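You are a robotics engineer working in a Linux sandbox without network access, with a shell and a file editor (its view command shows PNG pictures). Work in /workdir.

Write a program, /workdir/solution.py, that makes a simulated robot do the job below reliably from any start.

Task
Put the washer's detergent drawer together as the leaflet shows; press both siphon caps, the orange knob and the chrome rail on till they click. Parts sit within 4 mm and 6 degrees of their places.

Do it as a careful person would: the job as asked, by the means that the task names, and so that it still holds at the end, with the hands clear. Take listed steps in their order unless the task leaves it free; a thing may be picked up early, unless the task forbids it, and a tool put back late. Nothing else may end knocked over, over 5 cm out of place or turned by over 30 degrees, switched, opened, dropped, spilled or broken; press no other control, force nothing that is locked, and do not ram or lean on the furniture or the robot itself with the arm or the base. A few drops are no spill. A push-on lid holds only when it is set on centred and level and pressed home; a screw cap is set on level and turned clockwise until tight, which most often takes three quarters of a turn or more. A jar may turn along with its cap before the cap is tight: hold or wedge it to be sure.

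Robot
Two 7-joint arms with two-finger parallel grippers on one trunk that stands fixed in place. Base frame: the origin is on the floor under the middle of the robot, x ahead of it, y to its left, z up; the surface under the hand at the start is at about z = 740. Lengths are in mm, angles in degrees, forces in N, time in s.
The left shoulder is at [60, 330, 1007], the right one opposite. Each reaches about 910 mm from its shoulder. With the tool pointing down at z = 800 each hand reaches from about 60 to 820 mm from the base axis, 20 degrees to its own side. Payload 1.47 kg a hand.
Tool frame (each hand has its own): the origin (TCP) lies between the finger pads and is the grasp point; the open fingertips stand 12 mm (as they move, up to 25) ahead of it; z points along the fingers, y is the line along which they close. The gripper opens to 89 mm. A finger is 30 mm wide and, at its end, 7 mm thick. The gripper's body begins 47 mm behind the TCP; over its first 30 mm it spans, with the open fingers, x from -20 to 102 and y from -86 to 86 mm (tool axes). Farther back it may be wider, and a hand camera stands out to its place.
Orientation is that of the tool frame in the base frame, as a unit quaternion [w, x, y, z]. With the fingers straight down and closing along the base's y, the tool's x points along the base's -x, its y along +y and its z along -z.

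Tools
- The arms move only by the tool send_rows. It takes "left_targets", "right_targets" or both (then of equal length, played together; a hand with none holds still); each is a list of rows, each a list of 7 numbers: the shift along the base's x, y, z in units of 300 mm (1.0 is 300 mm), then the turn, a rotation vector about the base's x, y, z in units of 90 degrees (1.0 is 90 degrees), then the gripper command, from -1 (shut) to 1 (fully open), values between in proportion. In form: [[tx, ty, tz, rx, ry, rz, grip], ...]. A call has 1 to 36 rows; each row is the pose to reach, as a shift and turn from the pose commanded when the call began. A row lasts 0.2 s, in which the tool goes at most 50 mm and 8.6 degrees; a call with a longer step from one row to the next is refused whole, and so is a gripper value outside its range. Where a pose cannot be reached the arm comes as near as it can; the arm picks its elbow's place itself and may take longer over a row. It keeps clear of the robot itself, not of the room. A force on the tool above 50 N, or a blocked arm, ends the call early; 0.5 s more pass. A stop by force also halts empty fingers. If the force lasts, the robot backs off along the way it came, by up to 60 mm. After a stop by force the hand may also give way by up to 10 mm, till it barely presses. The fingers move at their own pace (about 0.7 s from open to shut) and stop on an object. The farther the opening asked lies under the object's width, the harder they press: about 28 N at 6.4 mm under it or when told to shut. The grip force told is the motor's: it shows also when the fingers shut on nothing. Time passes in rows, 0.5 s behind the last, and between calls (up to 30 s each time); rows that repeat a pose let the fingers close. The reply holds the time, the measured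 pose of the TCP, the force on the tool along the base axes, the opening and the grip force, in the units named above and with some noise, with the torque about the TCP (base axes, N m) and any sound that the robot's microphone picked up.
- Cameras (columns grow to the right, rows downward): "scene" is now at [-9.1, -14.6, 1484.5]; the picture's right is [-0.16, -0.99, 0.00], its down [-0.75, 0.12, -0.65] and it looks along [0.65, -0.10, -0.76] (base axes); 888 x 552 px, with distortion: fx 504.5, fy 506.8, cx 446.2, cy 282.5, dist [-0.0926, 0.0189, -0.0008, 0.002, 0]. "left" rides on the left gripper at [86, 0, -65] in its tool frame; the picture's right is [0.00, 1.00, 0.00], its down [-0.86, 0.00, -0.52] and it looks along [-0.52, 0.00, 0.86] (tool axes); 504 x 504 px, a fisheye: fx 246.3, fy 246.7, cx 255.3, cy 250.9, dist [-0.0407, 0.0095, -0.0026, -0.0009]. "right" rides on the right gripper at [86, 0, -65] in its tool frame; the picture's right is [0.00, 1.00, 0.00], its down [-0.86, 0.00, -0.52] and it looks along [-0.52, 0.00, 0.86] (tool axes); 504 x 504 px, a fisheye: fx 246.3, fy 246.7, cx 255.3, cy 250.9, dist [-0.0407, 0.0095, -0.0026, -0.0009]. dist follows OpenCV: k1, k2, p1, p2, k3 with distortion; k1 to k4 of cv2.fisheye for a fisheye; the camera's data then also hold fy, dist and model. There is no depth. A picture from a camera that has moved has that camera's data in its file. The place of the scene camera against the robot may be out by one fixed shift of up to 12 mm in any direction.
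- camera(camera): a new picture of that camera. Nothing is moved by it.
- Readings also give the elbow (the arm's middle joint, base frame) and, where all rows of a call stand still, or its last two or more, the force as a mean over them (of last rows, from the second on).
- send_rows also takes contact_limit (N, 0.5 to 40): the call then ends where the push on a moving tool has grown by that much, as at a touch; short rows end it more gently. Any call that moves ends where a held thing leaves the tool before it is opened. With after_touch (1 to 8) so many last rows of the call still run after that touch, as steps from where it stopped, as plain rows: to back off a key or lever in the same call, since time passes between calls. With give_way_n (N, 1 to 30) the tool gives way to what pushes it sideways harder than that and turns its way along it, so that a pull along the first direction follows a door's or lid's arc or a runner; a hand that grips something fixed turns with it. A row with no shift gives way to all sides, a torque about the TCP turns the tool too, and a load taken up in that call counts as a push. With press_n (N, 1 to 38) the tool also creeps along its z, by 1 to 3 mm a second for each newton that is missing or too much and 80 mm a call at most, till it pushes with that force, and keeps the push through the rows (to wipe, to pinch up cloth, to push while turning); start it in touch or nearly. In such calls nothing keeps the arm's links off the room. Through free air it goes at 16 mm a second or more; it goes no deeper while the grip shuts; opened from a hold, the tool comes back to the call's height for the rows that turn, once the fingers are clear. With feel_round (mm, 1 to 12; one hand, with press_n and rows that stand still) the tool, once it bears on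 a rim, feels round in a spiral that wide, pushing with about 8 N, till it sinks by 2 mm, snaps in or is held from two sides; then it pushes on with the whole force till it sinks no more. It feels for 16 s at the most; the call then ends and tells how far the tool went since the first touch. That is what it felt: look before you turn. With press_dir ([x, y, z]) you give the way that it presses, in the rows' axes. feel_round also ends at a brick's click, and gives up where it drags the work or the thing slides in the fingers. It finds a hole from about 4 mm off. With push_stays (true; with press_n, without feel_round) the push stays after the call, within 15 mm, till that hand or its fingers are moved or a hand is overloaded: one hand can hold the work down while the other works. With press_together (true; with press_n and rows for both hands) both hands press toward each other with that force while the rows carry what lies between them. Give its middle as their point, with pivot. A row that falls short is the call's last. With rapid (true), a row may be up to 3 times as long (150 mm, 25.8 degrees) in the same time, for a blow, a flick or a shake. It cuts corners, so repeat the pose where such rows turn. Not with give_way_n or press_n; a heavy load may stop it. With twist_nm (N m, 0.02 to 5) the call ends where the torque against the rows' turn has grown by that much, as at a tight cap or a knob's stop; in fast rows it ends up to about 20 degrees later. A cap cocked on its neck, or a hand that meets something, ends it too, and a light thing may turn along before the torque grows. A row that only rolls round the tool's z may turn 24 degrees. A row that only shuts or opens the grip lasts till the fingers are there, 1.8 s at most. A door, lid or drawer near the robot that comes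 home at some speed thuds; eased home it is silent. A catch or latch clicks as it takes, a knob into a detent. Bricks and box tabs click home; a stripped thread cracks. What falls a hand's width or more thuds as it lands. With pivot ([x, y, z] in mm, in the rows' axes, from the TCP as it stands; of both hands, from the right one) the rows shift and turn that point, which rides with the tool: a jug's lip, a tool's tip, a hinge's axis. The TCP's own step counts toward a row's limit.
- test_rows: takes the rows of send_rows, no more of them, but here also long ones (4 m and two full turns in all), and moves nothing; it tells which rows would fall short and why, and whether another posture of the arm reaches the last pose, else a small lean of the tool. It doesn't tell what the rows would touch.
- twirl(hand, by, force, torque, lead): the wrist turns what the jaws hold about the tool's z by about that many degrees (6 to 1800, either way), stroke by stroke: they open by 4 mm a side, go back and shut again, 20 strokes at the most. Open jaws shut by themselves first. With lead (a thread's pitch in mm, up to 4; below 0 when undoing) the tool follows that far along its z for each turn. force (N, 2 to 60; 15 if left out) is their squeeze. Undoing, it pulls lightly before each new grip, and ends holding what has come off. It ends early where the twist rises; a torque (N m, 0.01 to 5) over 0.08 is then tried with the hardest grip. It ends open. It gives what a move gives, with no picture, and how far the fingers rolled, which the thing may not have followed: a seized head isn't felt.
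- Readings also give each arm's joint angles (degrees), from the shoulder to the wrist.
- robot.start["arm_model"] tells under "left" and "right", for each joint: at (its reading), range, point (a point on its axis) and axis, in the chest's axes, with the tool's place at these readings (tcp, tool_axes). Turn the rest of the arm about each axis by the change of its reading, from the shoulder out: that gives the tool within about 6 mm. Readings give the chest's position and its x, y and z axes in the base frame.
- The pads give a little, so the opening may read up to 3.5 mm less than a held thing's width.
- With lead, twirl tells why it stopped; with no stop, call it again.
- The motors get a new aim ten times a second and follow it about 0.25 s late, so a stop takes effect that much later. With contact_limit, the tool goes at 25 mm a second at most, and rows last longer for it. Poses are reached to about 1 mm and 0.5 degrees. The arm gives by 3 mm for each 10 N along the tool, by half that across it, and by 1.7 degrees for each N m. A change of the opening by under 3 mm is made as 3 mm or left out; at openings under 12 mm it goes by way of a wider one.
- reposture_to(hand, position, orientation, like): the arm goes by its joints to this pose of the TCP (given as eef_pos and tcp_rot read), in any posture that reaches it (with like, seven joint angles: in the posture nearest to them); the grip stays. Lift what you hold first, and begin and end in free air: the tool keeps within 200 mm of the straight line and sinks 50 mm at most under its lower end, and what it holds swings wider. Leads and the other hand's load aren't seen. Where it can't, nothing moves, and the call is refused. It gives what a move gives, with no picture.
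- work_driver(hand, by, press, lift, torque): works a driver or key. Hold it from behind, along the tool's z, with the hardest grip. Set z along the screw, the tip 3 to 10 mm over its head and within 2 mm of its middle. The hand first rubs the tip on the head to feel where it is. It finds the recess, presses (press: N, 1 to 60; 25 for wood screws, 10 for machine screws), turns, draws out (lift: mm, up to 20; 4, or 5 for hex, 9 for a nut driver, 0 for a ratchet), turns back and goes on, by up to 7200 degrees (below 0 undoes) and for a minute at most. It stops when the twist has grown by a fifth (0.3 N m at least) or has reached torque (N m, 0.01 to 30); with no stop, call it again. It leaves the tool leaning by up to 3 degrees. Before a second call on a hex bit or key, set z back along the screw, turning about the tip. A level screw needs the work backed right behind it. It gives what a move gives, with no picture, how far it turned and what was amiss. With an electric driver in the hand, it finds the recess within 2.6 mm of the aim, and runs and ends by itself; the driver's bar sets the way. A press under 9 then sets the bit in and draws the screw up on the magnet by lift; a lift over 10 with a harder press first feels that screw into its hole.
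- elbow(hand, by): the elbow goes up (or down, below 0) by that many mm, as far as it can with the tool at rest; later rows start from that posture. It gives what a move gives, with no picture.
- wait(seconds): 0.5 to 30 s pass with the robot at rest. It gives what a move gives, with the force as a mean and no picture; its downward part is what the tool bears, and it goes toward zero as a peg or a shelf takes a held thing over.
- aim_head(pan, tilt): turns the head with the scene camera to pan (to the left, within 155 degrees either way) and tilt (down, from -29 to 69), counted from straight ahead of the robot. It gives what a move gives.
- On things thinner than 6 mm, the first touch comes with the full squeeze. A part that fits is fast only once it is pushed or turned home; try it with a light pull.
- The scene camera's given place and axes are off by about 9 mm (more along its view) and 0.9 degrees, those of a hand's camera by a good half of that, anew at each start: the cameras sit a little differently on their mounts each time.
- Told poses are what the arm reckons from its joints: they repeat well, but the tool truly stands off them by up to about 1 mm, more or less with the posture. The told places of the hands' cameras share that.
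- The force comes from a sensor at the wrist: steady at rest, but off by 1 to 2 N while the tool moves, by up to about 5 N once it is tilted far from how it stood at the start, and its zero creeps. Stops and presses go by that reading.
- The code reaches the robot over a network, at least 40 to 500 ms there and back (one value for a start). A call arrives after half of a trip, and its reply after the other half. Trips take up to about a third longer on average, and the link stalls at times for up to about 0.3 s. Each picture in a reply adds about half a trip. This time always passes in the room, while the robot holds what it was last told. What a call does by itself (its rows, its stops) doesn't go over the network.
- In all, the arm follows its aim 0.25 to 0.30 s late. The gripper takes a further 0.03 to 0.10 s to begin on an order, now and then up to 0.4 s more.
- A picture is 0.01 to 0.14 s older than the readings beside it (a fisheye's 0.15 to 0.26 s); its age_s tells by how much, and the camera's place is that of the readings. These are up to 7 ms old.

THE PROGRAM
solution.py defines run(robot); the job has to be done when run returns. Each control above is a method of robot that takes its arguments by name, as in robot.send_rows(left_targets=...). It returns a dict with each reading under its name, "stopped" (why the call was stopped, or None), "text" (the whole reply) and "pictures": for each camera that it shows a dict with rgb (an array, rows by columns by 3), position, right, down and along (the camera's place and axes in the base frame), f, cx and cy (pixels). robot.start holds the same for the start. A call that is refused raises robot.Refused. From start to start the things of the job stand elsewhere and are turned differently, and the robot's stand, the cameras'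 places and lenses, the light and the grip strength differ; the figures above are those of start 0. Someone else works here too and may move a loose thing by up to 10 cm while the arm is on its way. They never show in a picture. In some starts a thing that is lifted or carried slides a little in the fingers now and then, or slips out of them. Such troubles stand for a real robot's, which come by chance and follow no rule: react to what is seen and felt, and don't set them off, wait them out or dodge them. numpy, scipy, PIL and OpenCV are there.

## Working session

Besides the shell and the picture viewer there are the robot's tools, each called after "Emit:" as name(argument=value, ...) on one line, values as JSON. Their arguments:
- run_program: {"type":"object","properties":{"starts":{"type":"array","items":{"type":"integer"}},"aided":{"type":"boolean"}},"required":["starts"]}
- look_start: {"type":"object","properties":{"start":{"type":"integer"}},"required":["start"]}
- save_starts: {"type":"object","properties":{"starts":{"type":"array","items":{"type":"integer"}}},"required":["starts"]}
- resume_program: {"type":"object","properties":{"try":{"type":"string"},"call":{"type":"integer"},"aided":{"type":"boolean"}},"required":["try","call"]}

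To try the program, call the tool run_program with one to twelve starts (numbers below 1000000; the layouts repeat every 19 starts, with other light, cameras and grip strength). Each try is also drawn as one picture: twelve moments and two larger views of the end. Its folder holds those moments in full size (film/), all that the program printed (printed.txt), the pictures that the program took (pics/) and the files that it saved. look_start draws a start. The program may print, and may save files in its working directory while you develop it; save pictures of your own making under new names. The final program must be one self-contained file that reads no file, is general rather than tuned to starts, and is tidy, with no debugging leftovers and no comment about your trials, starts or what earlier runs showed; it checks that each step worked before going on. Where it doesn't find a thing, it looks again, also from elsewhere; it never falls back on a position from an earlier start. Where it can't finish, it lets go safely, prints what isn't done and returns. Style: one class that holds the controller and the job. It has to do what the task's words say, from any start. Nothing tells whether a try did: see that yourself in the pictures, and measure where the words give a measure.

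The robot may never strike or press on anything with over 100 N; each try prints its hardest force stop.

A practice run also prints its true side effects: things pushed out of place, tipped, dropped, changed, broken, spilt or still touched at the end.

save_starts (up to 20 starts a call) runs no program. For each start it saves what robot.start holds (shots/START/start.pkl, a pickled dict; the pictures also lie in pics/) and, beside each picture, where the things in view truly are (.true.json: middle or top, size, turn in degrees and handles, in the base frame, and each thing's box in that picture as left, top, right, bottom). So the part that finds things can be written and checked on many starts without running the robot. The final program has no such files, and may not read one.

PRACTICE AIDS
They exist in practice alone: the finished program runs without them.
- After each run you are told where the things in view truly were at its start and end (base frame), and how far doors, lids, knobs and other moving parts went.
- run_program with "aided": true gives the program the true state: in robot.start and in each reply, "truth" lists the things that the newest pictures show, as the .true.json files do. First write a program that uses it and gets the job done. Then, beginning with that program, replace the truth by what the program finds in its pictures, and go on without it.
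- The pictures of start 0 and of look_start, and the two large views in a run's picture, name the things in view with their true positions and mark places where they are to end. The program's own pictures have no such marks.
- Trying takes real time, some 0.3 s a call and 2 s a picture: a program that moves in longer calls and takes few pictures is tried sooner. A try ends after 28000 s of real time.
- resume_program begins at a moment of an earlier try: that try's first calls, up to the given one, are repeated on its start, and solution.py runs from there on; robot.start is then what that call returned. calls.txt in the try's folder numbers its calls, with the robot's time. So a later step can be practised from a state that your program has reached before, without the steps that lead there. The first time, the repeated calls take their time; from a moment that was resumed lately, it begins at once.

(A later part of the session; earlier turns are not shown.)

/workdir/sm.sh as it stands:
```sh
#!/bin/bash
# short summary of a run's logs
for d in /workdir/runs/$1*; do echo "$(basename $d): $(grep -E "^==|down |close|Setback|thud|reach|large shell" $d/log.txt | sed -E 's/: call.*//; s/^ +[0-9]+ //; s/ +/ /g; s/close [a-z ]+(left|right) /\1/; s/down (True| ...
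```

Emit:
run_program(starts=[100,95,96,97,98,99,101,106,108,110,111,112])

```text
start 100: the program ran to its end; ended at 867 s after 373 calls; force stops 0; side effects: none; picture: runs/017_start100/film.png
truly, at the start (base frame, mm): detergent drawer shell middle [686.0, -68.0, 769.0], turned -91.0 degrees; liquid gate middle [779.0, 124.0, 775.0], turned -80.0 degrees; drawer divider middle [758.0, 242.0, 775.0], turned -80.0 degrees; prewash insert middle [663.0, -268.0, 773.0], turned -95.0 degrees; softener cover middle [651.0, -403.0, 756.0], turned -5.0 degrees; drawer front panel middle [790.0, -349.0, 782.0], turned -95.0 degrees; blue siphon cap middle [644.0, 111.0, 756.0], turned -22.0 degrees; pink siphon cap middle [629.0, 178.0, 757.0], turned -122.0 degrees; release knob middle [648.0, 233.0, 752.0], turned -80.0 degrees; chrome grip rail middle [727.0, -344.0, 751.0], turned -95.0 degrees; drawer insert tray middle [710.0, 173.0, 749.0], turned -80.0 degrees
truly, at the end (base frame, mm): detergent drawer shell middle [444.0, -12.0, 769.0], turned 0.0 degrees; liquid gate middle [395.0, -8.0, 775.0], turned 0.0 degrees; drawer divider middle [497.0, 9.0, 775.0], turned 0.0 degrees; prewash insert middle [497.0, -68.0, 773.0], turned -1.0 degrees; softener cover middle [447.0, -55.0, 794.0], turned 0.0 degrees; drawer front panel middle [445.0, -115.0, 782.0], turned 0.0 degrees; blue siphon cap middle [447.0, 57.0, 779.0], turned 149.0 degrees; pink siphon cap middle [497.0, 57.0, 779.0], turned -11.0 degrees; release knob middle [395.0, 74.0, 798.0], turned -22.0 degrees; chrome grip rail middle [445.0, -119.0, 822.0], turned -1.0 degrees; drawer front tray middle [716.0, -343.0, 749.0], turned -95.0 degrees; drawer insert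 tray middle [709.0, 172.0, 749.0], turned -80.0 degrees
The drawer is put together.

start 95: the program ran to its end; ended at 725 s after 386 calls; force stops 0; side effects: none; picture: runs/017_start95/film.png
truly, at the start (base frame, mm): detergent drawer shell middle [677.0, -59.0, 769.0], turned -78.0 degrees; liquid gate middle [710.0, 157.0, 775.0], turned -97.0 degrees; drawer divider middle [725.0, 276.0, 775.0], turned -97.0 degrees; prewash insert middle [614.0, -249.0, 773.0], turned -99.0 degrees; softener cover middle [594.0, -383.0, 756.0], turned -9.0 degrees; drawer front panel middle [736.0, -338.0, 782.0], turned -99.0 degrees; blue siphon cap middle [664.0, 208.0, 757.0], turned -72.0 degrees; pink siphon cap middle [549.0, 155.0, 757.0], turned 85.0 degrees; release knob middle [617.0, 299.0, 752.0], turned -97.0 degrees; chrome grip rail middle [673.0, -329.0, 751.0], turned -99.0 degrees; drawer insert tray middle [658.0, 223.0, 749.0], turned -97.0 degrees
truly, at the end (base frame, mm): detergent drawer shell middle [419.0, -9.0, 769.0], turned -2.0 degrees; liquid gate middle [370.0, -3.0, 775.0], turned -3.0 degrees; drawer divider middle [472.0, 11.0, 775.0], turned -2.0 degrees; prewash insert middle [470.0, -66.0, 773.0], turned -3.0 degrees; softener cover middle [420.0, -53.0, 794.0], turned -2.0 degrees; drawer front panel middle [416.0, -110.0, 782.0], turned -2.0 degrees; blue siphon cap middle [425.0, 60.0, 779.0], turned -3.0 degrees; pink siphon cap middle [475.0, 58.0, 779.0], turned 9.0 degrees; release knob middle [373.0, 79.0, 798.0], turned -62.0 degrees; chrome grip rail middle [416.0, -114.0, 822.0], turned -2.0 degrees; drawer front tray middle [658.0, -327.0, 749.0], turned -99.0 degrees; drawer insert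 tray middle [657.0, 225.0, 749.0], turned -98.0 degrees
The drawer is put together.

start 96: the program ran to its end; ended at 742 s after 368 calls; force stops 0; side effects: none; picture: runs/017_start96/film.png
truly, at the start (base frame, mm): detergent drawer shell middle [604.0, -41.0, 769.0], turned -75.0 degrees; liquid gate middle [662.0, 162.0, 775.0], turned -86.0 degrees; drawer divider middle [654.0, 282.0, 775.0], turned -86.0 degrees; prewash insert middle [557.0, -243.0, 773.0], turned -85.0 degrees; softener cover middle [569.0, -378.0, 756.0], turned 5.0 degrees; drawer front panel middle [696.0, -302.0, 782.0], turned -85.0 degrees; blue siphon cap middle [501.0, 221.0, 757.0], turned 78.0 degrees; pink siphon cap middle [563.0, 137.0, 757.0], turned 114.0 degrees; release knob middle [544.0, 285.0, 752.0], turned -86.0 degrees; chrome grip rail middle [633.0, -307.0, 751.0], turned -85.0 degrees; drawer insert tray middle [598.0, 218.0, 749.0], turned -86.0 degrees
truly, at the end (base frame, mm): detergent drawer shell middle [376.0, -8.0, 769.0], turned -2.0 degrees; liquid gate middle [327.0, -2.0, 775.0], turned -3.0 degrees; drawer divider middle [430.0, 11.0, 775.0], turned -3.0 degrees; prewash insert middle [427.0, -65.0, 773.0], turned -2.0 degrees; softener cover middle [378.0, -51.0, 794.0], turned -3.0 degrees; drawer front panel middle [373.0, -110.0, 782.0], turned -2.0 degrees; blue siphon cap middle [382.0, 61.0, 779.0], turned -14.0 degrees; pink siphon cap middle [431.0, 59.0, 779.0], turned -2.0 degrees; release knob middle [330.0, 80.0, 798.0], turned -39.0 degrees; chrome grip rail middle [373.0, -114.0, 822.0], turned -3.0 degrees; drawer front tray middle [618.0, -308.0, 749.0], turned -85.0 degrees; drawer insert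 tray middle [601.0, 214.0, 749.0], turned -83.0 degrees; hand towel middle [566.0, -708.0, 1173.0], its own corners [[445.0, -712.0, 1045.0], [684.0, -719.0, 1047.0], [682.0, -696.0, 1055.0], [448.0, -701.0, 1056.0]], 6% lying open
The drawer is put together.

start 97: the program ran to its end; ended at 717 s after 383 calls; force stops 0; side effects: none; picture: runs/017_start97/film.png
truly, at the start (base frame, mm): detergent drawer shell middle [622.0, 39.0, 769.0], turned -97.0 degrees; liquid gate middle [673.0, 256.0, 775.0], turned -90.0 degrees; drawer divider middle [674.0, 376.0, 775.0], turned -90.0 degrees; prewash insert middle [545.0, -158.0, 773.0], turned -84.0 degrees; softener cover middle [558.0, -292.0, 756.0], turned 6.0 degrees; drawer front panel middle [685.0, -214.0, 782.0], turned -84.0 degrees; blue siphon cap middle [616.0, 255.0, 757.0], turned 47.0 degrees; pink siphon cap middle [636.0, 361.0, 757.0], turned 83.0 degrees; release knob middle [564.0, 387.0, 752.0], turned -90.0 degrees; chrome grip rail middle [621.0, -221.0, 751.0], turned -84.0 degrees; drawer insert tray middle [613.0, 316.0, 749.0], turned -90.0 degrees; drawer front tray middle [606.0, -222.0, 749.0], turned -84.0 degrees
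truly, at the end (base frame, mm): detergent drawer shell middle [375.0, -11.0, 769.0], turned 0.0 degrees; liquid gate middle [325.0, -6.0, 775.0], turned 0.0 degrees; drawer divider middle [428.0, 10.0, 775.0], turned 0.0 degrees; prewash insert middle [428.0, -66.0, 773.0], turned -1.0 degrees; softener cover middle [378.0, -54.0, 794.0], turned 0.0 degrees; drawer front panel middle [375.0, -113.0, 782.0], turned 0.0 degrees; blue siphon cap middle [378.0, 58.0, 779.0], turned 11.0 degrees; pink siphon cap middle [428.0, 58.0, 779.0], turned -11.0 degrees; release knob middle [326.0, 75.0, 798.0], turned -50.0 degrees; chrome grip rail middle [375.0, -117.0, 822.0], turned 0.0 degrees; hand towel middle [566.0, -609.0, 1173.0], its own corners [[445.0, -612.0, 1045.0], [684.0, -619.0, 1047.0], [682.0, -596.0, 1055.0], [448.0, -601.0, 1056.0]], 6% lying open; drawer insert tray middle [614.0, 317.0, 749.0], turned -91.0 degrees; drawer front tray middle [606.0, -222.0, 749.0], turned -84.0 degrees
The drawer is put together.

start 98: the program ran to its end; ended at 757 s after 401 calls; force stops 0; side effects: none; picture: runs/017_start98/film.png
truly, at the start (base frame, mm): detergent drawer shell middle [597.0, -19.0, 769.0], turned -82.0 degrees; liquid gate middle [668.0, 171.0, 775.0], turned -86.0 degrees; drawer divider middle [660.0, 290.0, 775.0], turned -86.0 degrees; prewash insert middle [550.0, -208.0, 773.0], turned -84.0 degrees; softener cover middle [565.0, -342.0, 756.0], turned 6.0 degrees; drawer front panel middle [690.0, -263.0, 782.0], turned -84.0 degrees; blue siphon cap middle [624.0, 131.0, 757.0], turned 168.0 degrees; pink siphon cap middle [589.0, 179.0, 757.0], turned -123.0 degrees; release knob middle [550.0,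 294.0, 752.0], turned -86.0 degrees; chrome grip rail middle [627.0, -270.0, 751.0], turned -84.0 degrees; hand towel middle [566.0, -708.0, 1173.0], its own corners [[445.0, -712.0, 1045.0], [684.0, -719.0, 1047.0], [682.0, -696.0, 1055.0], [448.0, -701.0, 1056.0]], 6% lying open; drawer insert tray middle [604.0, 227.0, 749.0], turned -86.0 degrees
truly, at the end (base frame, mm): detergent drawer shell middle [388.0, -8.0, 769.0], turned 0.0 degrees; liquid gate middle [339.0, -4.0, 775.0], turned 0.0 degrees; drawer divider middle [441.0, 13.0, 775.0], turned 0.0 degrees; prewash insert middle [442.0, -64.0, 773.0], turned 1.0 degrees; softener cover middle [391.0, -52.0, 794.0], turned 0.0 degrees; drawer front panel middle [389.0, -110.0, 782.0], turned 0.0 degrees; blue siphon cap middle [391.0, 61.0, 779.0], turned 12.0 degrees; pink siphon cap middle [441.0, 61.0, 779.0], turned -11.0 degrees; release knob middle [339.0, 78.0, 798.0], turned -38.0 degrees; chrome grip rail middle [389.0, -114.0, 822.0], turned 0.0 degrees; drawer front tray middle [612.0, -272.0, 749.0], turned -84.0 degrees; drawer insert tray middle [602.0, 234.0, 749.0], turned -93.0 degrees; hand towel middle [566.0, -708.0, 1173.0], its own corners [[445.0, -712.0, 1045.0], [684.0, -719.0, 1047.0], [682.0, -696.0, 1055.0], [448.0, -701.0, 1056.0]], 6% lying open
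Setback: the fingers met something on the way to the pink cap.
The drawer is put together.

start 99: the program ran to its end; ended at 814 s after 375 calls; force stops 0; side effects: none; picture: runs/017_start99/film.png
truly, at the start (base frame, mm): detergent drawer shell middle [650.0, -44.0, 769.0], turned 96.0 degrees; liquid gate middle [710.0, 147.0, 775.0], turned -89.0 degrees; drawer divider middle [708.0, 267.0, 775.0], turned -89.0 degrees; prewash insert middle [603.0, -241.0, 773.0], turned -91.0 degrees; softener cover middle [599.0, -376.0, 756.0], turned -1.0 degrees; drawer front panel middle [735.0, -314.0, 782.0], turned -91.0 degrees; blue siphon cap middle [564.0, 220.0, 757.0], turned 29.0 degrees; pink siphon cap middle [571.0, 115.0, 756.0], turned 69.0 degrees; release knob middle [598.0, 276.0, 752.0], turned -89.0 degrees; chrome grip rail middle [671.0, -313.0, 751.0], turned -91.0 degrees; hand towel middle [616.0, -759.0, 1173.0], its own corners [[495.0, -762.0, 1045.0], [734.0, -769.0, 1047.0], [732.0, -746.0, 1055.0], [498.0, -751.0, 1056.0]], 6% lying open; drawer insert tray middle [649.0, 206.0, 749.0], turned -89.0 degrees
truly, at the end (base frame, mm): detergent drawer shell middle [405.0, -10.0, 769.0], turned 0.0 degrees; liquid gate middle [356.0, -6.0, 775.0], turned 0.0 degrees; drawer divider middle [457.0, 11.0, 775.0], turned 0.0 degrees; prewash insert middle [458.0, -66.0, 773.0], turned 0.0 degrees; softener cover middle [408.0, -53.0, 794.0], turned 0.0 degrees; drawer front panel middle [406.0, -112.0, 782.0], turned 0.0 degrees; blue siphon cap middle [408.0, 59.0, 779.0], turned -19.0 degrees; pink siphon cap middle [457.0, 59.0, 779.0], turned -34.0 degrees; release knob middle [355.0, 76.0, 798.0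], turned -32.0 degrees; chrome grip rail middle [406.0, -116.0, 822.0], turned 0.0 degrees; drawer front tray middle [656.0, -312.0, 749.0], turned -91.0 degrees; drawer insert tray middle [648.0, 206.0, 749.0], turned -89.0 degrees
The drawer is put together.

start 101: the program ran to its end; ended at 661 s after 357 calls; force stops 0; side effects: none; picture: runs/017_start101/film.png
truly, at the start (base frame, mm): detergent drawer shell middle [576.0, -14.0, 769.0], turned 82.0 degrees; liquid gate middle [661.0, 172.0, 775.0], turned -90.0 degrees; drawer divider middle [661.0, 292.0, 775.0], turned -90.0 degrees; prewash insert middle [553.0, -207.0, 773.0], turned -84.0 degrees; softener cover middle [568.0, -342.0, 756.0], turned 6.0 degrees; drawer front panel middle [694.0, -262.0, 782.0], turned -84.0 degrees; blue siphon cap middle [521.0, 204.0, 757.0], turned 124.0 degrees; pink siphon cap middle [574.0, 250.0, 757.0], turned 14.0 degrees; release knob middle [551.0, 302.0, 752.0], turned -90.0 degrees; chrome grip rail middle [630.0, -269.0, 751.0], turned -84.0 degrees; drawer insert tray middle [601.0, 232.0, 749.0], turned -90.0 degrees; drawer front tray middle [615.0, -271.0, 749.0], turned -84.0 degrees
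truly, at the end (base frame, mm): detergent drawer shell middle [383.0, -9.0, 769.0], turned 0.0 degrees; liquid gate middle [334.0, -5.0, 775.0], turned 0.0 degrees; drawer divider middle [435.0, 13.0, 775.0], turned 0.0 degrees; prewash insert middle [436.0, -64.0, 773.0], turned 0.0 degrees; softener cover middle [387.0, -52.0, 794.0], turned 0.0 degrees; drawer front panel middle [385.0, -111.0, 782.0], turned 0.0 degrees; blue siphon cap middle [386.0, 60.0, 779.0], turned -11.0 degrees; pink siphon cap middle [435.0, 60.0, 779.0], turned -10.0 degrees; release knob middle [333.0, 77.0, 798.0], turned -44.0 degrees; chrome grip rail middle [385.0, -115.0, 822.0], turned 0.0 degrees; drawer front tray middle [616.0, -271.0, 749.0], turned -84.0 degrees; drawer insert tray middle [600.0, 233.0, 749.0], turned -92.0 degrees; hand towel middle [566.0, -709.0, 1173.0], its own corners [[445.0, -712.0, 1045.0], [684.0, -719.0, 1047.0], [682.0, -696.0, 1055.0], [448.0, -701.0, 1056.0]], 6% lying open
The drawer is put together.

start 106: the program ran to its end; ended at 744 s after 392 calls; force stops 0; side effects: none; picture: runs/017_start106/film.png
truly, at the start (base frame, mm): detergent drawer shell middle [640.0, -42.0, 769.0], turned 103.0 degrees; liquid gate middle [713.0, 178.0, 775.0], turned -90.0 degrees; drawer divider middle [713.0, 298.0, 775.0], turned -90.0 degrees; prewash insert middle [593.0, -239.0, 773.0], turned -82.0 degrees; softener cover middle [611.0, -373.0, 756.0], turned 8.0 degrees; drawer front panel middle [735.0, -291.0, 782.0], turned -82.0 degrees; blue siphon cap middle [635.0, 158.0, 757.0], turned -108.0 degrees; pink siphon cap middle [611.0, 214.0, 757.0], turned 151.0 degrees; release knob middle [603.0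, 308.0, 752.0], turned -90.0 degrees; chrome grip rail middle [671.0, -299.0, 751.0], turned -82.0 degrees; hand towel middle [616.0, -709.0, 1173.0], its own corners [[495.0, -712.0, 1045.0], [734.0, -719.0, 1047.0], [732.0, -696.0, 1055.0], [498.0, -701.0, 1056.0]], 6% lying open; drawer insert tray middle [653.0, 238.0, 749.0], turned -90.0 degrees
truly, at the end (base frame, mm): detergent drawer shell middle [447.0, -11.0, 769.0], turned -1.0 degrees; liquid gate middle [398.0, -6.0, 775.0], turned -1.0 degrees; drawer divider middle [500.0, 9.0, 775.0], turned -1.0 degrees; prewash insert middle [499.0, -68.0, 773.0], turned -1.0 degrees; softener cover middle [450.0, -55.0, 794.0], turned -1.0 degrees; drawer front panel middle [446.0, -112.0, 782.0], turned -1.0 degrees; blue siphon cap middle [451.0, 58.0, 779.0], turned 11.0 degrees; pink siphon cap middle [501.0, 57.0, 779.0], turned -13.0 degrees; release knob middle [399.0, 76.0, 798.0], turned -48.0 degrees; chrome grip rail middle [446.0, -116.0, 822.0], turned -1.0 degrees; drawer front tray middle [656.0, -301.0, 749.0], turned -82.0 degrees; drawer insert tray middle [651.0, 240.0, 749.0], turned -92.0 degrees; hand towel middle [616.0, -709.0, 1173.0], its own corners [[495.0, -712.0, 1045.0], [734.0, -719.0, 1047.0], [732.0, -696.0, 1055.0], [498.0, -701.0, 1056.0]], 6% lying open
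The drawer is put together.

start 108: the program ran to its end; ended at 1720 s after 826 calls; force stops 0; side effects: none; picture: runs/017_start108/film.png
truly, at the start (base frame, mm): detergent drawer shell middle [648.0, 76.0, 769.0], turned -90.0 degrees; liquid gate middle [738.0, 261.0, 775.0], turned -86.0 degrees; drawer divider middle [730.0, 381.0, 775.0], turned -86.0 degrees; prewash insert middle [605.0, -121.0, 773.0], turned -84.0 degrees; softener cover middle [618.0, -256.0, 756.0], turned 6.0 degrees; drawer front panel middle [745.0, -177.0, 782.0], turned -84.0 degrees; blue siphon cap middle [598.0, 344.0, 757.0], turned -179.0 degrees; pink siphon cap middle [680.0, 325.0, 757.0], turned 90.0 degrees; release knob middle [620.0, 384.0, 752.0], turned -86.0 degrees; chrome grip rail middle [681.0, -184.0, 751.0], turned -84.0 degrees; hand towel middle [616.0, -609.0, 1173.0], its own corners [[495.0, -612.0, 1045.0], [734.0, -619.0, 1047.0], [732.0, -596.0, 1055.0], [498.0, -601.0, 1056.0]], 6% lying open; drawer insert tray middle [674.0, 317.0, 749.0], turned -86.0 degrees
truly, at the end (base frame, mm): detergent drawer shell middle [483.0, -11.0, 769.0], turned 7.0 degrees; liquid gate middle [433.0, -14.0, 775.0], turned 7.0 degrees; drawer divider middle [532.0, 16.0, 775.0], turned 7.0 degrees; prewash insert middle [541.0, -60.0, 773.0], turned 7.0 degrees; softener cover middle [490.0, -54.0, 794.0], turned 7.0 degrees; drawer front panel middle [494.0, -113.0, 787.0], turned 7.0 degrees; blue siphon cap middle [477.0, 57.0, 779.0], turned -5.0 degrees; pink siphon cap middle [526.0, 63.0, 779.0], turned 9.0 degrees; release knob middle [423.0, 68.0, 798.0], turned -23.0 degrees; chrome grip rail middle [705.0, -190.0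, 751.0], turned -91.0 degrees; hand towel middle [616.0, -609.0, 1173.0], its own corners [[495.0, -612.0, 1045.0], [734.0, -619.0, 1047.0], [732.0, -596.0, 1055.0], [498.0, -601.0, 1056.0]], 6% lying open; drawer insert tray middle [672.0, 305.0, 749.0], turned -76.0 degrees; drawer front tray middle [691.0, -189.0, 749.0], turned -91.0 degrees
Setback: the panel is not home.
Setback: the panel is not home.
Setback: the panel is not home.
Setback: the panel is not home.
Setback: the panel is not home.
Setback: the panel is not home.
Setback: the panel is not home.
Not done: panel, rail.

start 110: the program ran to its end; ended at 743 s after 389 calls; force stops 0; side effects: none; picture: runs/017_start110/film.png
truly, at the start (base frame, mm): detergent drawer shell middle [586.0, -89.0, 769.0], turned -109.0 degrees; liquid gate middle [714.0, 117.0, 775.0], turned -91.0 degrees; drawer divider middle [716.0, 237.0, 775.0], turned -91.0 degrees; prewash insert middle [606.0, -295.0, 773.0], turned -84.0 degrees; softener cover middle [620.0, -429.0, 756.0], turned 6.0 degrees; drawer front panel middle [746.0, -350.0, 782.0], turned -84.0 degrees; blue siphon cap middle [642.0, 127.0, 757.0], turned 87.0 degrees; pink siphon cap middle [565.0, 177.0, 757.0], turned -1.0 degrees; release knob middle [606.0, 249.0, 752.0], turned -91.0 degrees; chrome grip rail middle [683.0, -357.0, 751.0], turned -84.0 degrees; drawer insert tray middle [655.0, 178.0, 749.0], turned -91.0 degrees; drawer front tray middle [668.0, -359.0, 749.0], turned -84.0 degrees
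truly, at the end (base frame, mm): detergent drawer shell middle [425.0, -9.0, 769.0], turned 0.0 degrees; liquid gate middle [376.0, -5.0, 775.0], turned 0.0 degrees; drawer divider middle [477.0, 13.0, 775.0], turned 0.0 degrees; prewash insert middle [477.0, -64.0, 773.0], turned 0.0 degrees; softener cover middle [429.0, -53.0, 794.0], turned 0.0 degrees; drawer front panel middle [426.0, -111.0, 782.0], turned 0.0 degrees; blue siphon cap middle [428.0, 60.0, 779.0], turned -11.0 degrees; pink siphon cap middle [477.0, 60.0, 779.0], turned 81.0 degrees; release knob middle [375.0, 77.0, 798.0], turned -45.0 degrees; chrome grip rail middle [426.0, -115.0, 822.0], turned 0.0 degrees; drawer front tray middle [668.0, -359.0, 749.0], turned -84.0 degrees; drawer insert tray middle [653.0, 180.0, 749.0], turned -93.0 degrees
The drawer is put together.

start 111: the program ran to its end; ended at 826 s after 467 calls; force stops 0; side effects: none; picture: runs/017_start111/film.png
truly, at the start (base frame, mm): detergent drawer shell middle [609.0, 1.0, 769.0], turned -68.0 degrees; liquid gate middle [685.0, 214.0, 775.0], turned -85.0 degrees; drawer divider middle [675.0, 334.0, 775.0], turned -85.0 degrees; prewash insert middle [561.0, -197.0, 773.0], turned -96.0 degrees; softener cover middle [547.0, -331.0, 756.0], turned -6.0 degrees; drawer front panel middle [687.0, -280.0, 782.0], turned -96.0 degrees; blue siphon cap middle [524.0, 236.0, 757.0], turned 117.0 degrees; pink siphon cap middle [647.0, 214.0, 757.0], turned 73.0 degrees; release knob middle [564.0, 334.0, 752.0], turned -85.0 degrees; chrome grip rail middle [624.0, -274.0, 751.0], turned -96.0 degrees; drawer insert tray middle [620.0, 268.0, 749.0], turned -85.0 degrees
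truly, at the end (base frame, mm): detergent drawer shell middle [401.0, 3.0, 769.0], turned -9.0 degrees; liquid gate middle [353.0, 15.0, 775.0], turned -9.0 degrees; drawer divider middle [456.0, 16.0, 775.0], turned -9.0 degrees; prewash insert middle [444.0, -60.0, 773.0], turned -9.0 degrees; softener cover middle [397.0, -42.0, 794.0], turned -9.0 degrees; drawer front panel middle [385.0, -99.0, 782.0], turned -9.0 degrees; blue siphon cap middle [415.0, 70.0, 779.0], turned 2.0 degrees; pink siphon cap middle [463.0, 63.0, 779.0], turned -20.0 degrees; release knob middle [365.0, 95.0, 798.0], turned -42.0 degrees; chrome grip rail middle [385.0, -102.0, 822.0], turned -9.0 degrees; drawer front tray middle [608.0, -272.0, 749.0], turned -96.0 degrees; drawer insert tray middle [621.0, 271.0, 749.0], turned -87.0 degrees; hand towel middle [566.0, -708.0, 1173.0], its own corners [[445.0, -712.0, 1045.0], [684.0, -719.0, 1047.0], [682.0, -696.0, 1055.0], [448.0, -701.0, 1056.0]], 6% lying open
Setback: the gate does not go in.
Setback: the gate does not go in.
The drawer is put together.

start 112: the program ran to its end; ended at 992 s after 540 calls; force stops 0; side effects: none; picture: runs/017_start112/film.png
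truly, at the start (base frame, mm): detergent drawer shell middle [637.0, 103.0, 769.0], turned -92.0 degrees; liquid gate middle [727.0, 302.0, 775.0], turned -87.0 degrees; drawer divider middle [721.0, 422.0, 775.0], turned -87.0 degrees; prewash insert middle [610.0, -102.0, 773.0], turned -93.0 degrees; softener cover middle [602.0, -237.0, 756.0], turned -3.0 degrees; drawer front panel middle [739.0, -180.0, 782.0], turned -93.0 degrees; blue siphon cap middle [566.0, 347.0, 757.0], turned 84.0 degrees; pink siphon cap middle [671.0, 251.0, 757.0], turned 180.0 degrees; release knob middle [611.0, 426.0, 752.0], turned -87.0 degrees; chrome grip rail middle [676.0, -176.0, 751.0], turned -93.0 degrees; drawer front tray middle [661.0, -175.0, 749.0], turned -93.0 degrees; drawer insert tray middle [664.0, 359.0, 749.0], turned -87.0 degrees
truly, at the end (base frame, mm): detergent drawer shell middle [468.0, 67.0, 769.0], turned 4.0 degrees; liquid gate middle [419.0, 68.0, 775.0], turned 4.0 degrees; drawer divider middle [519.0, 91.0, 775.0], turned 4.0 degrees; prewash insert middle [524.0, 14.0, 773.0], turned 2.0 degrees; softener cover middle [473.0, 24.0, 794.0], turned 4.0 degrees; drawer front panel middle [476.0, -35.0, 782.0], turned 4.0 degrees; blue siphon cap middle [467.0, 136.0, 779.0], turned 7.0 degrees; pink siphon cap middle [516.0, 139.0, 779.0], turned -8.0 degrees; release knob middle [413.0, 150.0, 798.0], turned -50.0 degrees; chrome grip rail middle [476.0, -39.0, 822.0], turned 3.0 degrees; hand towel middle [616.0, -609.0, 1173.0], its own corners [[495.0, -612.0, 1045.0], [734.0, -619.0, 1047.0], [732.0, -596.0, 1055.0], [498.0, -601.0, 1056.0]], 6% lying open; drawer insert tray middle [665.0, 358.0, 749.0], turned -86.0 degrees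; drawer front tray middle [662.0, -175.0, 749.0], turned -94.0 degrees
Setback: the shell is not under the fingers.
Setback: the panel is not home.
Setback: the panel is not home.
Setback: the panel is not home.
Setback: the panel is not home.
The drawer is put together.
```

```bash
cd /workdir; ./sm.sh 017 | cut -c1-900; sed -n '1,14p' runs/017_start108/log.txt | cut -c1-200;  sed -n '/== panel/,$p' runs/017_start108/log.txt | head -48 | cut -c1-200
```

```text
017_start100: S S S blue cap l26 v11.7 pink cap l26 l26 v2.4 gate l12 v0.9 divider l12 v0.2 insert r60 v2.6 cover r30 v-0.5 knob l24 v2.8 panel r13.5 v0.6 rail r22 v1.2 inspect 
017_start101: S S S blue cap r26 v4.2 pink cap l26 l26 v1.6 gate l12 v1. divider l12 v0.7 insert r60 v1.8 cover r30 v0.9 knob l24 v2.1 panel r13.5 v1.5 rail r22 v0.9 inspect 
017_start106: S S S blue cap l19 l26 v21.3 v22. v1.8 pink cap l26 l26 v0.6 gate l12 v1. divider l12 v1.1 insert r60 v2.3 cover r30 v1.2 knob l24 v2.4 panel r13.5 v46.4 v1.4 rail r22 v2.1 inspect 
017_start108: S S S blue cap l26 l26 v1.9 pink cap l26 v4. gate l12 v1.3 divider l12 v0.7 insert r60 v2.6 cover r30 v1.5 knob l24 v10.1 v9.8 v3.6 panel r13.5 v5.5 Setback: the panel is not home. S r13.5 v5.7 Setback: the panel is not home. S r13.5 v6.1 Setback: the panel is not home. S r13.5 v6.2 Setback: the panel is not home. S r13.5 v6.6 v5.6 Setback: the panel is not home. S r13.5 v7.4 v6.6 v46.6 v7. v5.6 Setback: the panel is not home. inspect r13.5 v7.6 v7.8 v45.8 v7.3 v5.4 Setback: the panel is not home. S r13.5 v5.7 Setback: the panel is not home. S r13.5 v5.8 Setback: the panel is not home. S r13.5 v7.2 Setback: the panel is not home. S r13.5 v7.8 v6.4 Setback: the panel is not home. S r13.5 v7.6 v7.1 v5.2 Setback: the panel is not home. inspect 
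017_start110: S S S blue cap l26 l26 v21. v21.3 v2.5 pink cap l26 v10.1 gate l12 v-0. divider l12 v0.5 insert r60 v1.9 cover r30 v2.5 knob l24 v9.9 v10.1 v3.5 panel r13.5 v1.9 rail r22 v2. inspect 
017_start111: S S S blue cap l26 l26 v3.5 pink cap l26 v2.2 gate l12 v43.7 v44.1 v48. v47. v48.1 Setback: the gate does not go in. S v43.8 v43.6 v47.7 v47.4 v43.6 Setback: the gate does not go in. S v1.6 divider l12 v1.4 insert r60 v2.1 cover r30 v1.6 knob l24 v6.5 panel r13.5 v1.6 rail r22 v2.5 inspect 
017_start112: S S S Setback: the shell is not under the fingers. S blue cap l26 v11.8 pink cap l26 l26 v1.9 gate l12 v1. divider l12 v0.8 insert r60 v2.3 cover r30 v0.4 knob l24 v1.1 panel r13.5 v5.3 Setback: the panel is not home. S r13.5 v5.6 Setback: the panel is not home. S r13.5 v5.5 Setback: the panel is not home. S r13.5 v5.6 Setback: the panel is not home. S r13.5 v0.8 rail r22 v1.7 inspect 
017_start95: S S S blue cap l26 v2.3 pink cap l26 l26 v1.3 gate l12 v1. divider l12 v0.7 insert r60 v3.7 cover r30 v1.4 knob l24 v5.9 panel r13.5 v47.2 v1.1 rail r22 v3.2 inspect 
017_start96: S S S blue cap l26 l26 v21.5 v1.7 pink cap r26 v4.2 gate l12 v1.7 divider l12 v1. insert r60 v4.3 cover r30 v3.8 knob l24 v10.2 v9.1 v2.7 panel r13.5 v1.2 rail r22 v2.3 inspect 
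017_start97: S S S blue cap l26 l26 v3.6 pink cap l26 l26 v2. gate l12 v0.6 divider l12 v0.5 insert r60 v2.2 cover r30 v0. knob l24 v2.6 panel r13.5 v1.7 rail r22 v2.9 inspect 
017_start98: S S S blue cap l26 l26 v2. pink cap l26 Setback: the fingers met something on the way to the pink cap. S l26 l26 v2.2 gate l12 v1. divider l12 v1.1 insert r60 v2.6 cover r30 v-0.8 knob l24 v2.5 panel r13.5 v45.8 v1. rail r22 v2.2 inspect 
017_start99: S S S blue cap r26 v4.8 pink cap l26 l26 v0.8 gate l12 v0.6 divider l12 v0.5 insert r60 v2. cover r30 v-0.5 knob l24 v2.5 panel r13.5 v1.2 rail r22 v2.9 inspect 
  5 large shell 0.94 [683.4  70.7 740. ] -90
  5 large left tray 0.69 [697.9 310.5 740. ] 95
  5 large right tray 0.68 [ 719.7 -194.6  740. ] 96
  7 large shell 0.97 [664.9  79.1 740. ] -90
  cal left [ 2.08  7.16 -1.12 -0.3  -0.06  0.62] [656.12  77.75 740.    -0.    -0.   -90.83]
  18 touch 4 True 29.9 [-0.5 -0.3 -2.2]
  22 large shell 0.98 [441.3   0.1 740. ] 0
  25 touch 3 True 49.8 [-0.6  0.   0.5]
  cal left [ 2.35  5.87 -0.98 -0.5  -0.14  0.16] [441.9    0.06 739.8    0.     0.     0.  ]
  cal right [ 0.38 -0.02  2.75 -0.38 -0.02  0.45] [441.34  -1.17 739.8    0.     0.     0.12]
== blue cap: call 47 t=111.1 real=126 cpu=9
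  50 locate blue cap 0.96 [597.4 345.4 756.9] x12 z0 tilt87
  53 locate blue cap 0.95 [598.4 344.6 757.5] x134 z1 tilt90
  56 close blue cap left [615.4 344.8 776.4   0.7   0.    0. ] 26 26.0
== panel: call 300 t=637.3 real=782 cpu=25
  305 locate panel 0.82 [ 745.2 -177.2  782.1] x-84 z176 tilt1
  308 locate panel 0.72 [ 744.4 -177.9  782. ] x-84 z-67 tilt0
  311 close panel right [ 740.3 -178.4  823.3  -84.3   -0.    -0. ] 13.5 13.7
  317 hand panel 0.78 shell 0.83 [0.2 0.1] off [-0.6 -0.2 93. ] [ 0.4  0.1 -0.2] slid [-0.9  0.3 -1.2]
  320 hand panel 0.72 shell 0.81 [-0.2 -0.1] off [ 0.   0.8 52. ] [ 0.2 -0.4  0.4] slid [-0.1 -0.8  0.1]
  322 down True [1.7 1.  5.5]
  322 release [1.7 1.  5.5]
  329 touch 4 True 85.7 [-0.2 -0.6  0.9]
  330 touch 15 True 85.4 [-1.3 -0.9  2.1]
  331 touch 15 True 85.4 [-1.7  0.   2.9]
  332 touch 15 True 85.3 [-1.5 -1.2  3.5]
Setback: the panel is not home.
  339 large shell 0.82 [449.5  -2.5 739.8] 1
  343 locate panel 0.91 [ 450.3 -113.4  785.3] x0 z176 tilt2
  345 locate panel 0.78 [ 449.8 -115.3  787.1] x1 z125 tilt4
  348 close panel right [ 448.9 -117.2  828.6    0.4   -3.     0. ] 13.5 14.1
  354 hand panel 0.76 shell 0.86 [ 1.1 -0.7] off [-0.1  2.  91. ] [ 1.2 -0.8  0. ] slid [ 1.1 -1.1  0.7]
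  357 hand panel 0.74 shell 0.79 [-0.2  0. ] off [ 0.6  0.2 51.4] [ 1.  -0.  -0.1] slid [-0.3 -0.6  0.2]
  359 down True [1.7 0.9 5.7]
  359 release [1.7 0.9 5.7]
  366 touch 4 True 86.2 [-0.1 -0.4  0.9]
  367 touch 15 True 85.9 [ 0.1 -0.4  0.7]
  368 touch 15 True 85.9 [-0.7 -0.7  1.8]
  369 touch 15 True 86.0 [-0.7 -0.8  2. ]
Setback: the panel is not home.
  376 large shell 0.81 [453.8  -2.4 739.8] 2
  380 locate panel 0.86 [ 456.3 -113.1  786.8] x2 z154 tilt4
  382 locate panel 0.77 [ 457.9 -113.2  789.8] x2 z158 tilt5
  385 close panel right [ 455.8 -115.8  831.2    1.7   -2.2   -0. ] 13.5 13.7
  391 hand panel 0.76 shell 0.84 [0.1 0.4] off [-2.4  0.6 89.3] [1.1 1.8 0.5] slid [-3.9 -0.6  2.8]
  394 hand panel 0.75 shell 0.83 [-0. -0.] off [-1.  -0.2 52.4] [ 0.1  0.3 -0.1] slid [ 0.4 -0.6  0. ]
  396 down True [2.1 0.8 6.1]
  396 release [2.1 0.8 6.1]
  403 touch 4 True 86.0 [-0.7 -0.6  1.3]
  404 touch 15 True 85.8 [-0.9 -0.7  2.2]
  405 touch 15 True 85.7 [-2.1 -1.2  3.9]
  406 touch 15 True 86.0 [-1.4 -0.5  2.5]
Setback: the panel is not home.
  413 large shell 0.82 [456.   -2.  739.8] 3
  417 locate panel 0.85 [ 459.6 -112.6  786. ] x2 z178 tilt3
  419 locate panel 0.76 [ 460.6 -112.9  787.8] x2 z171 tilt4
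  422 close panel right [ 458.9 -116.5  829.1    2.3   -0.9   -0. ] 13.5 13.7
  428 hand panel 0.76 shell 0.76 [0.3 0.7] off [-1.9 -0.5 90.4] [0.7 1.4 0. ] slid [-2.7 -0.3  1. ]
  431 hand panel 0.76 shell 0.78 [0. 0.] off [-0.1  0.2 51.4] [-0.1  0.1  0. ] slid [0.2 0.3 0.3]
  433 down True [1.5 0.  6.2]
  433 release [1.5 0.  6.2]
  440 touch 4 True 86.2 [-0.4 -0.2  1.6]
```

View /workdir/runs/017_start108/film.png

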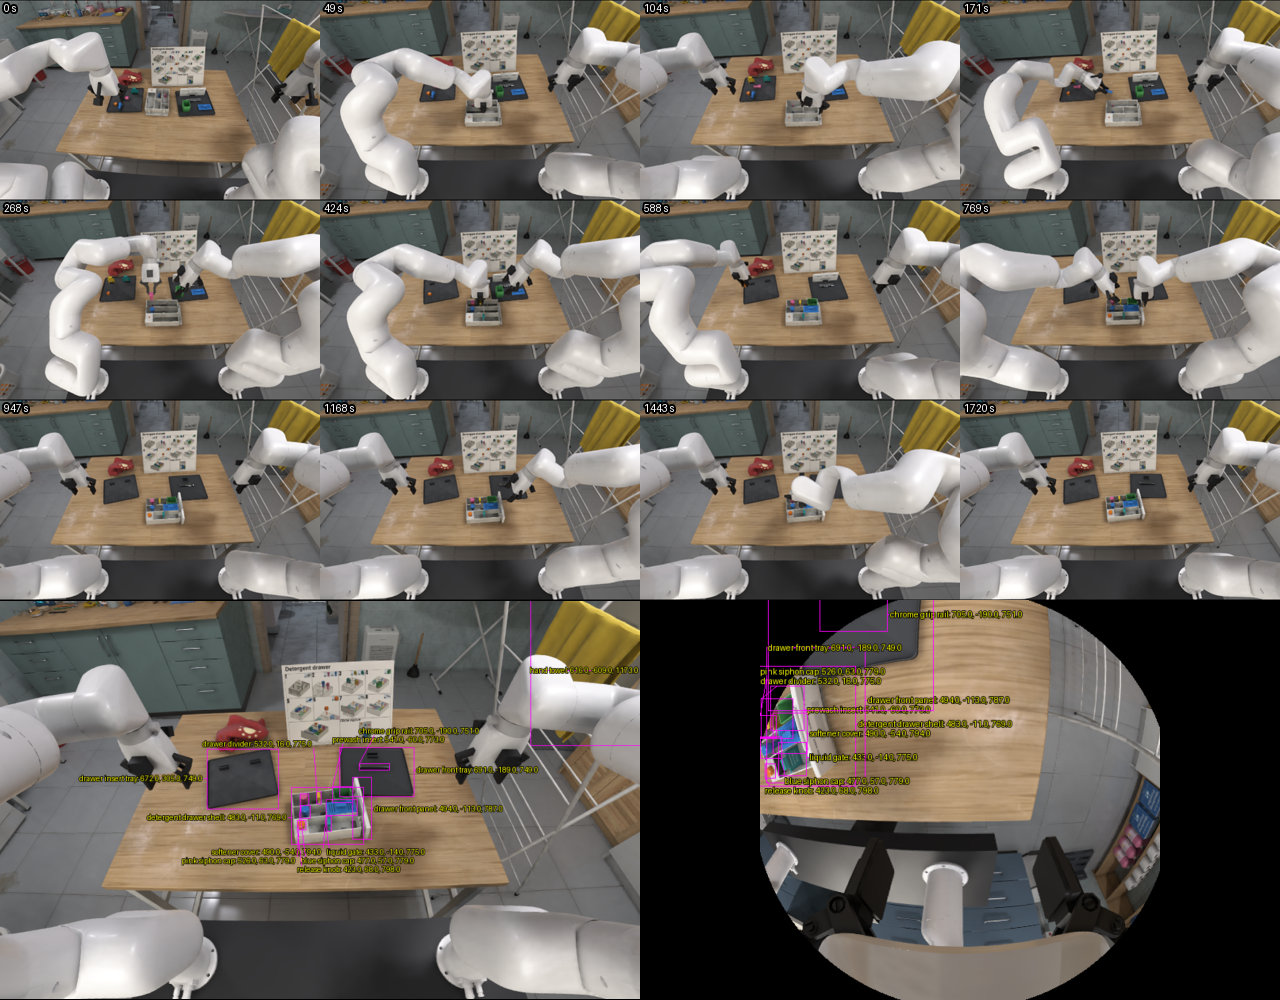

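```bash
cd /workdir; ls runs/017_start108/pics | head -8; sed -n 1,55p dev/dv.py | cut -c1-220 | grep -E "^def|^import|^from"; for d in runs/017*; do echo $(basename $d) $(grep -m1 "large shell" $d/log.txt | cut -c16-) $(grep -m1 " cal " $d/log.txt | sed 's/.*\] \[/[/' | cut -c1-18); done
```

```text
000_left.json
000_left.png
000_right.json
000_right.png
000_scene.json
000_scene.png
007_scene.json
007_scene.png
import sys,json,glob,pickle; sys.path.insert(0,'/workdir')
from main import *
def lv(png,cal=None,white=None):
def truth(s):
def tpose(n,t):
def draw(view,n,pose,match,s=3,pad=12,size=None):
def sheet(f,rows):
def show(P): return np.r_[P[:3,3],spin_vector(P)].round(2)
def job(run,n):
def jview(j,pic,hand,gap=89,white=None):
def load(f):
017_start100 0.93 [723.3 -68.3 740. ] -91 [695.29 -67.29 740
017_start101 0.96 [586.6 -17. 740. ] 83 [567.14 -13.38 740
017_start106 0.98 [653.9 -63.8 740. ] 102 [633.07 -43.72 740
017_start108 0.94 [683.4 70.7 740. ] -90 [656.12 77.75 740
017_start110 0.93 [602. -91. 740.] -109 [ 595.41 -89.91
017_start111 0.97 [621.4 6.3 740. ] -68 [618.46 3.77 740
017_start112 0.95 [650.4 103.1 740. ] -92 [646.14 103.01 740
017_start95 0.97 [691.7 -69.6 740. ] -78 [686.31 -56.16 740
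017_start96 0.97 [625.5 -24.8 740. ] -74 [613.4 -39.77 740
017_start97 0.9 [641.9 51.1 740. ] -97 [632.01 38.26 740
017_start98 0.96 [617.1 -17.3 740. ] -82 [605.54 -18.06 740
017_start99 0.98 [628.9 -55.9 740. ] 96 [643.3 -45.61 740
```

```bash
cd /workdir && sed -n 1,55p dev/dv.py | cut -c1-260; sed -n '/== pink cap/,/== gate/p' runs/017_start98/log.txt | cut -c1-170 | head -12;  sed -n '/== blue cap/,/== insert/p' runs/017_start108/log.txt | grep -E "locate|close" | cut -c1-170
```

```text
import sys,json,glob,pickle; sys.path.insert(0,'/workdir')
from main import *
np.set_printoptions(suppress=True,precision=2,linewidth=170)
TN={'detergent drawer shell':'shell','liquid gate':'gate','drawer divider':'divider','prewash insert':'insert','softener cover':'cover','drawer front panel':'panel','blue siphon cap':'blue cap','pink siphon cap':'pink cap','release knob':'knob','chrome grip ra
def lv(png,cal=None,white=None):
    p=json.load(open(png[:-4]+'.json')); rgb=cv2.imread(png)[...,::-1].copy()
    P=frame(p['position'],Rotation.from_matrix(np.array([p['right'],p['down'],p['along']]).T).as_matrix())
    if cal is not None: P=P@frame(cal[:3],spin(cal[3:6]).T)
    v=View(rgb,P,np.array([p['f'],p['fy'],p['cx'],p['cy'],*p['dist']]),p['model']=='fisheye',None,[])
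    return v._replace(white=white)
def truth(s):
    T={}
    for c in ('scene','left','right'):
        for t in json.load(open(f'/workdir/shots/{s}/pics/000_{c}.true.json'))['things']:
            if t['name'] in TN: T[TN[t['name']]]=t
    return T
def tpose(n,t):
    P=level(0,0,0,t['yaw'])
    if 'cap' in n: P=P@frame(axes=spin(Y*-90))
    return shifted(P,np.array(t['centre'])-moved(P,SHAPES[n].centre))
def draw(view,n,pose,match,s=3,pad=12,size=None):
    px=project(view,moved(pose,SHAPES[n].corners)); lo=np.clip(px.min(0)-pad,0,view.rgb.shape[1]-30).astype(int); hi=np.maximum(px.max(0)+pad,lo+20).astype(int)
    im=view.rgb[lo[1]:hi[1],lo[0]:hi[0],::-1]
    if im.size==0: return np.zeros((20,20,3),np.uint8)
    if size: s=size/max(im.shape[:2])
    im=cv2.resize(im,None,fx=s,fy=s,interpolation=cv2.INTER_CUBIC)
    if match is not None and len(match[0]):
        r=misses(view,pose,match)
        for p,w,e in zip(project(view,moved(pose,match[0])),match[3],r):
            cv2.circle(im,tuple(np.round(((p-lo+.5)*s-.5)*8).astype(int)),8,(0,255,0) if w>.3 and abs(e)<1 else (0,0,255),-1,cv2.LINE_AA,3)
    return im
def sheet(f,rows):
    rs=[]
    for r in rows:
        h=max(i.shape[0] for i in r); rs.append(np.hstack([cv2.copyMakeBorder(i,0,h-i.shape[0]+3,0,3,0) for i in r]))
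    w=max(r.shape[1] for r in rs); cv2.imwrite(f,np.vstack([cv2.copyMakeBorder(r,0,0,0,w-r.shape[1],0) for r in rs]))
def show(P): return np.r_[P[:3,3],spin_vector(P)].round(2)
def job(run,n):
    j=DrawerAssembly.__new__(DrawerAssembly); j.__dict__.update(pickle.load(open(f'/workdir/runs/{run}/state_{n}.pkl','rb'))); j.dir=f'/workdir/runs/{run}'
    for a,b in (('fallen',set()),('missed',[]),('held',None),('fitted',[])):
        if not hasattr(j,a): setattr(j,a,b)
    if not hasattr(j,'white'):
        j.white={}
        for hand in HANDS:
            px=[]
            for f in sorted(glob.glob(f'{j.dir}/pics/0[3-7]*_{hand}.png')):
                v=lv(f); v=v._replace(pose=v.pose@j.mount[hand])
                if 200<length(v.pose[:3,3]-moved(j.at['shell'],(0,0,50)))<260: px.append(pixels_of('shell',j.at['shell'],v))
            j.white[hand]=np.median(np.vstack(px),axis=0)
    return j
def jview(j,pic,hand,gap=89,white=None):
    v=lv(f'{j.dir}/pics/{pic:03d}_{hand}.png',white=j.white[hand]); P=v.pose@inverse(CAMERA)
    return v._replace(pose=v.pose@j.mount[hand],blockers=[planes_of(moved(P,s)) for s in gripper_solids(gap)])
def load(f):
    d=pickle.load(open(f,'rb')); d['views']=[View(cv2.imdecode(v[0],1),*v[1:]) for v in d['views']]; return d
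== pink cap: call 100 t=202.6 real=245 cpu=12
  104 locate pink cap 0.91 [586.7 180.7 757.8] x53 z57 tilt79
  109 locate pink cap 0.9 [586.8 180.3 759.1] x48 z58 tilt84
  111 close pink cap left [ 600.1  203.2  778.1 -123.5    3.3  -45. ] 26 35.7
Setback: the fingers met something on the way to the pink cap.
  117 large shell 0.97 [384.6  -0.1 740.1] 0
  120 locate pink cap 0.84 [586.6 180.6 757.3] x49 z57 tilt81
  124 locate pink cap 0.91 [587.3 180.7 758.6] x6 z57 tilt89
  127 close pink cap left [596.5 195.1 774.9  57.4  -0.    0. ] 26 25.5
  140 locate pink cap 0.7 [555.2   4.2 752.2] x23 z67 tilt88
  143 close pink cap left [ 566.4   30.4  769.3 -113.2   -0.   -55. ] 26 25.5
  150 hand pink cap 0.77 shell 0.8 [-0.6  0.3] off [ 0.9 -0.6 84.1] [ 0.1 -1.3 -0.1] slid [ 0.5  0.4 -1.4]
  50 locate blue cap 0.96 [597.4 345.4 756.9] x12 z0 tilt87
  53 locate blue cap 0.95 [598.4 344.6 757.5] x134 z1 tilt90
  56 close blue cap left [615.4 344.8 776.4   0.7   0.    0. ] 26 26.0
  69 locate blue cap 0.73 [607.7  92.1 752.8] x-124 z76 tilt90
  72 close blue cap left [ 613.8  117.4  767.8 -103.5   -0.   -55. ] 26 25.6
  96 locate pink cap 0.74 [676.8 326.4 757.1] x-74 z-89 tilt87
  100 locate pink cap 0.86 [676.6 326.2 757.4] x-34 z-89 tilt89
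  105 locate pink cap 0.88 [676.8 325.8 758.2] x-44 z-90 tilt89
  108 close pink cap left [673.8 294.8 776.8  94.6 -10.5 -54.5] 26 26.0
  133 locate gate 0.7 [735.5 263.9 774.4] x93 z-175 tilt0
  137 locate gate 0.72 [736.8 263.9 774.4] x93 z-178 tilt0
  140 locate gate 0.75 [735.2 264.  774.4] x97 z-177 tilt0
  143 close gate left [735.  264.  813.  -82.9   0.3  -0. ] 12 12.0
  166 locate divider 0.7 [718.2 378.9 774.5] x-83 z-118 tilt0
  170 locate divider 0.87 [718.3 379.5 774.5] x-82 z-143 tilt0
  173 locate divider 0.71 [716.3 379.5 774.5] x103 z168 tilt0
  176 close divider left [716.2 379.5 813.1 -77.1   0.   -0. ] 12 12.0
```

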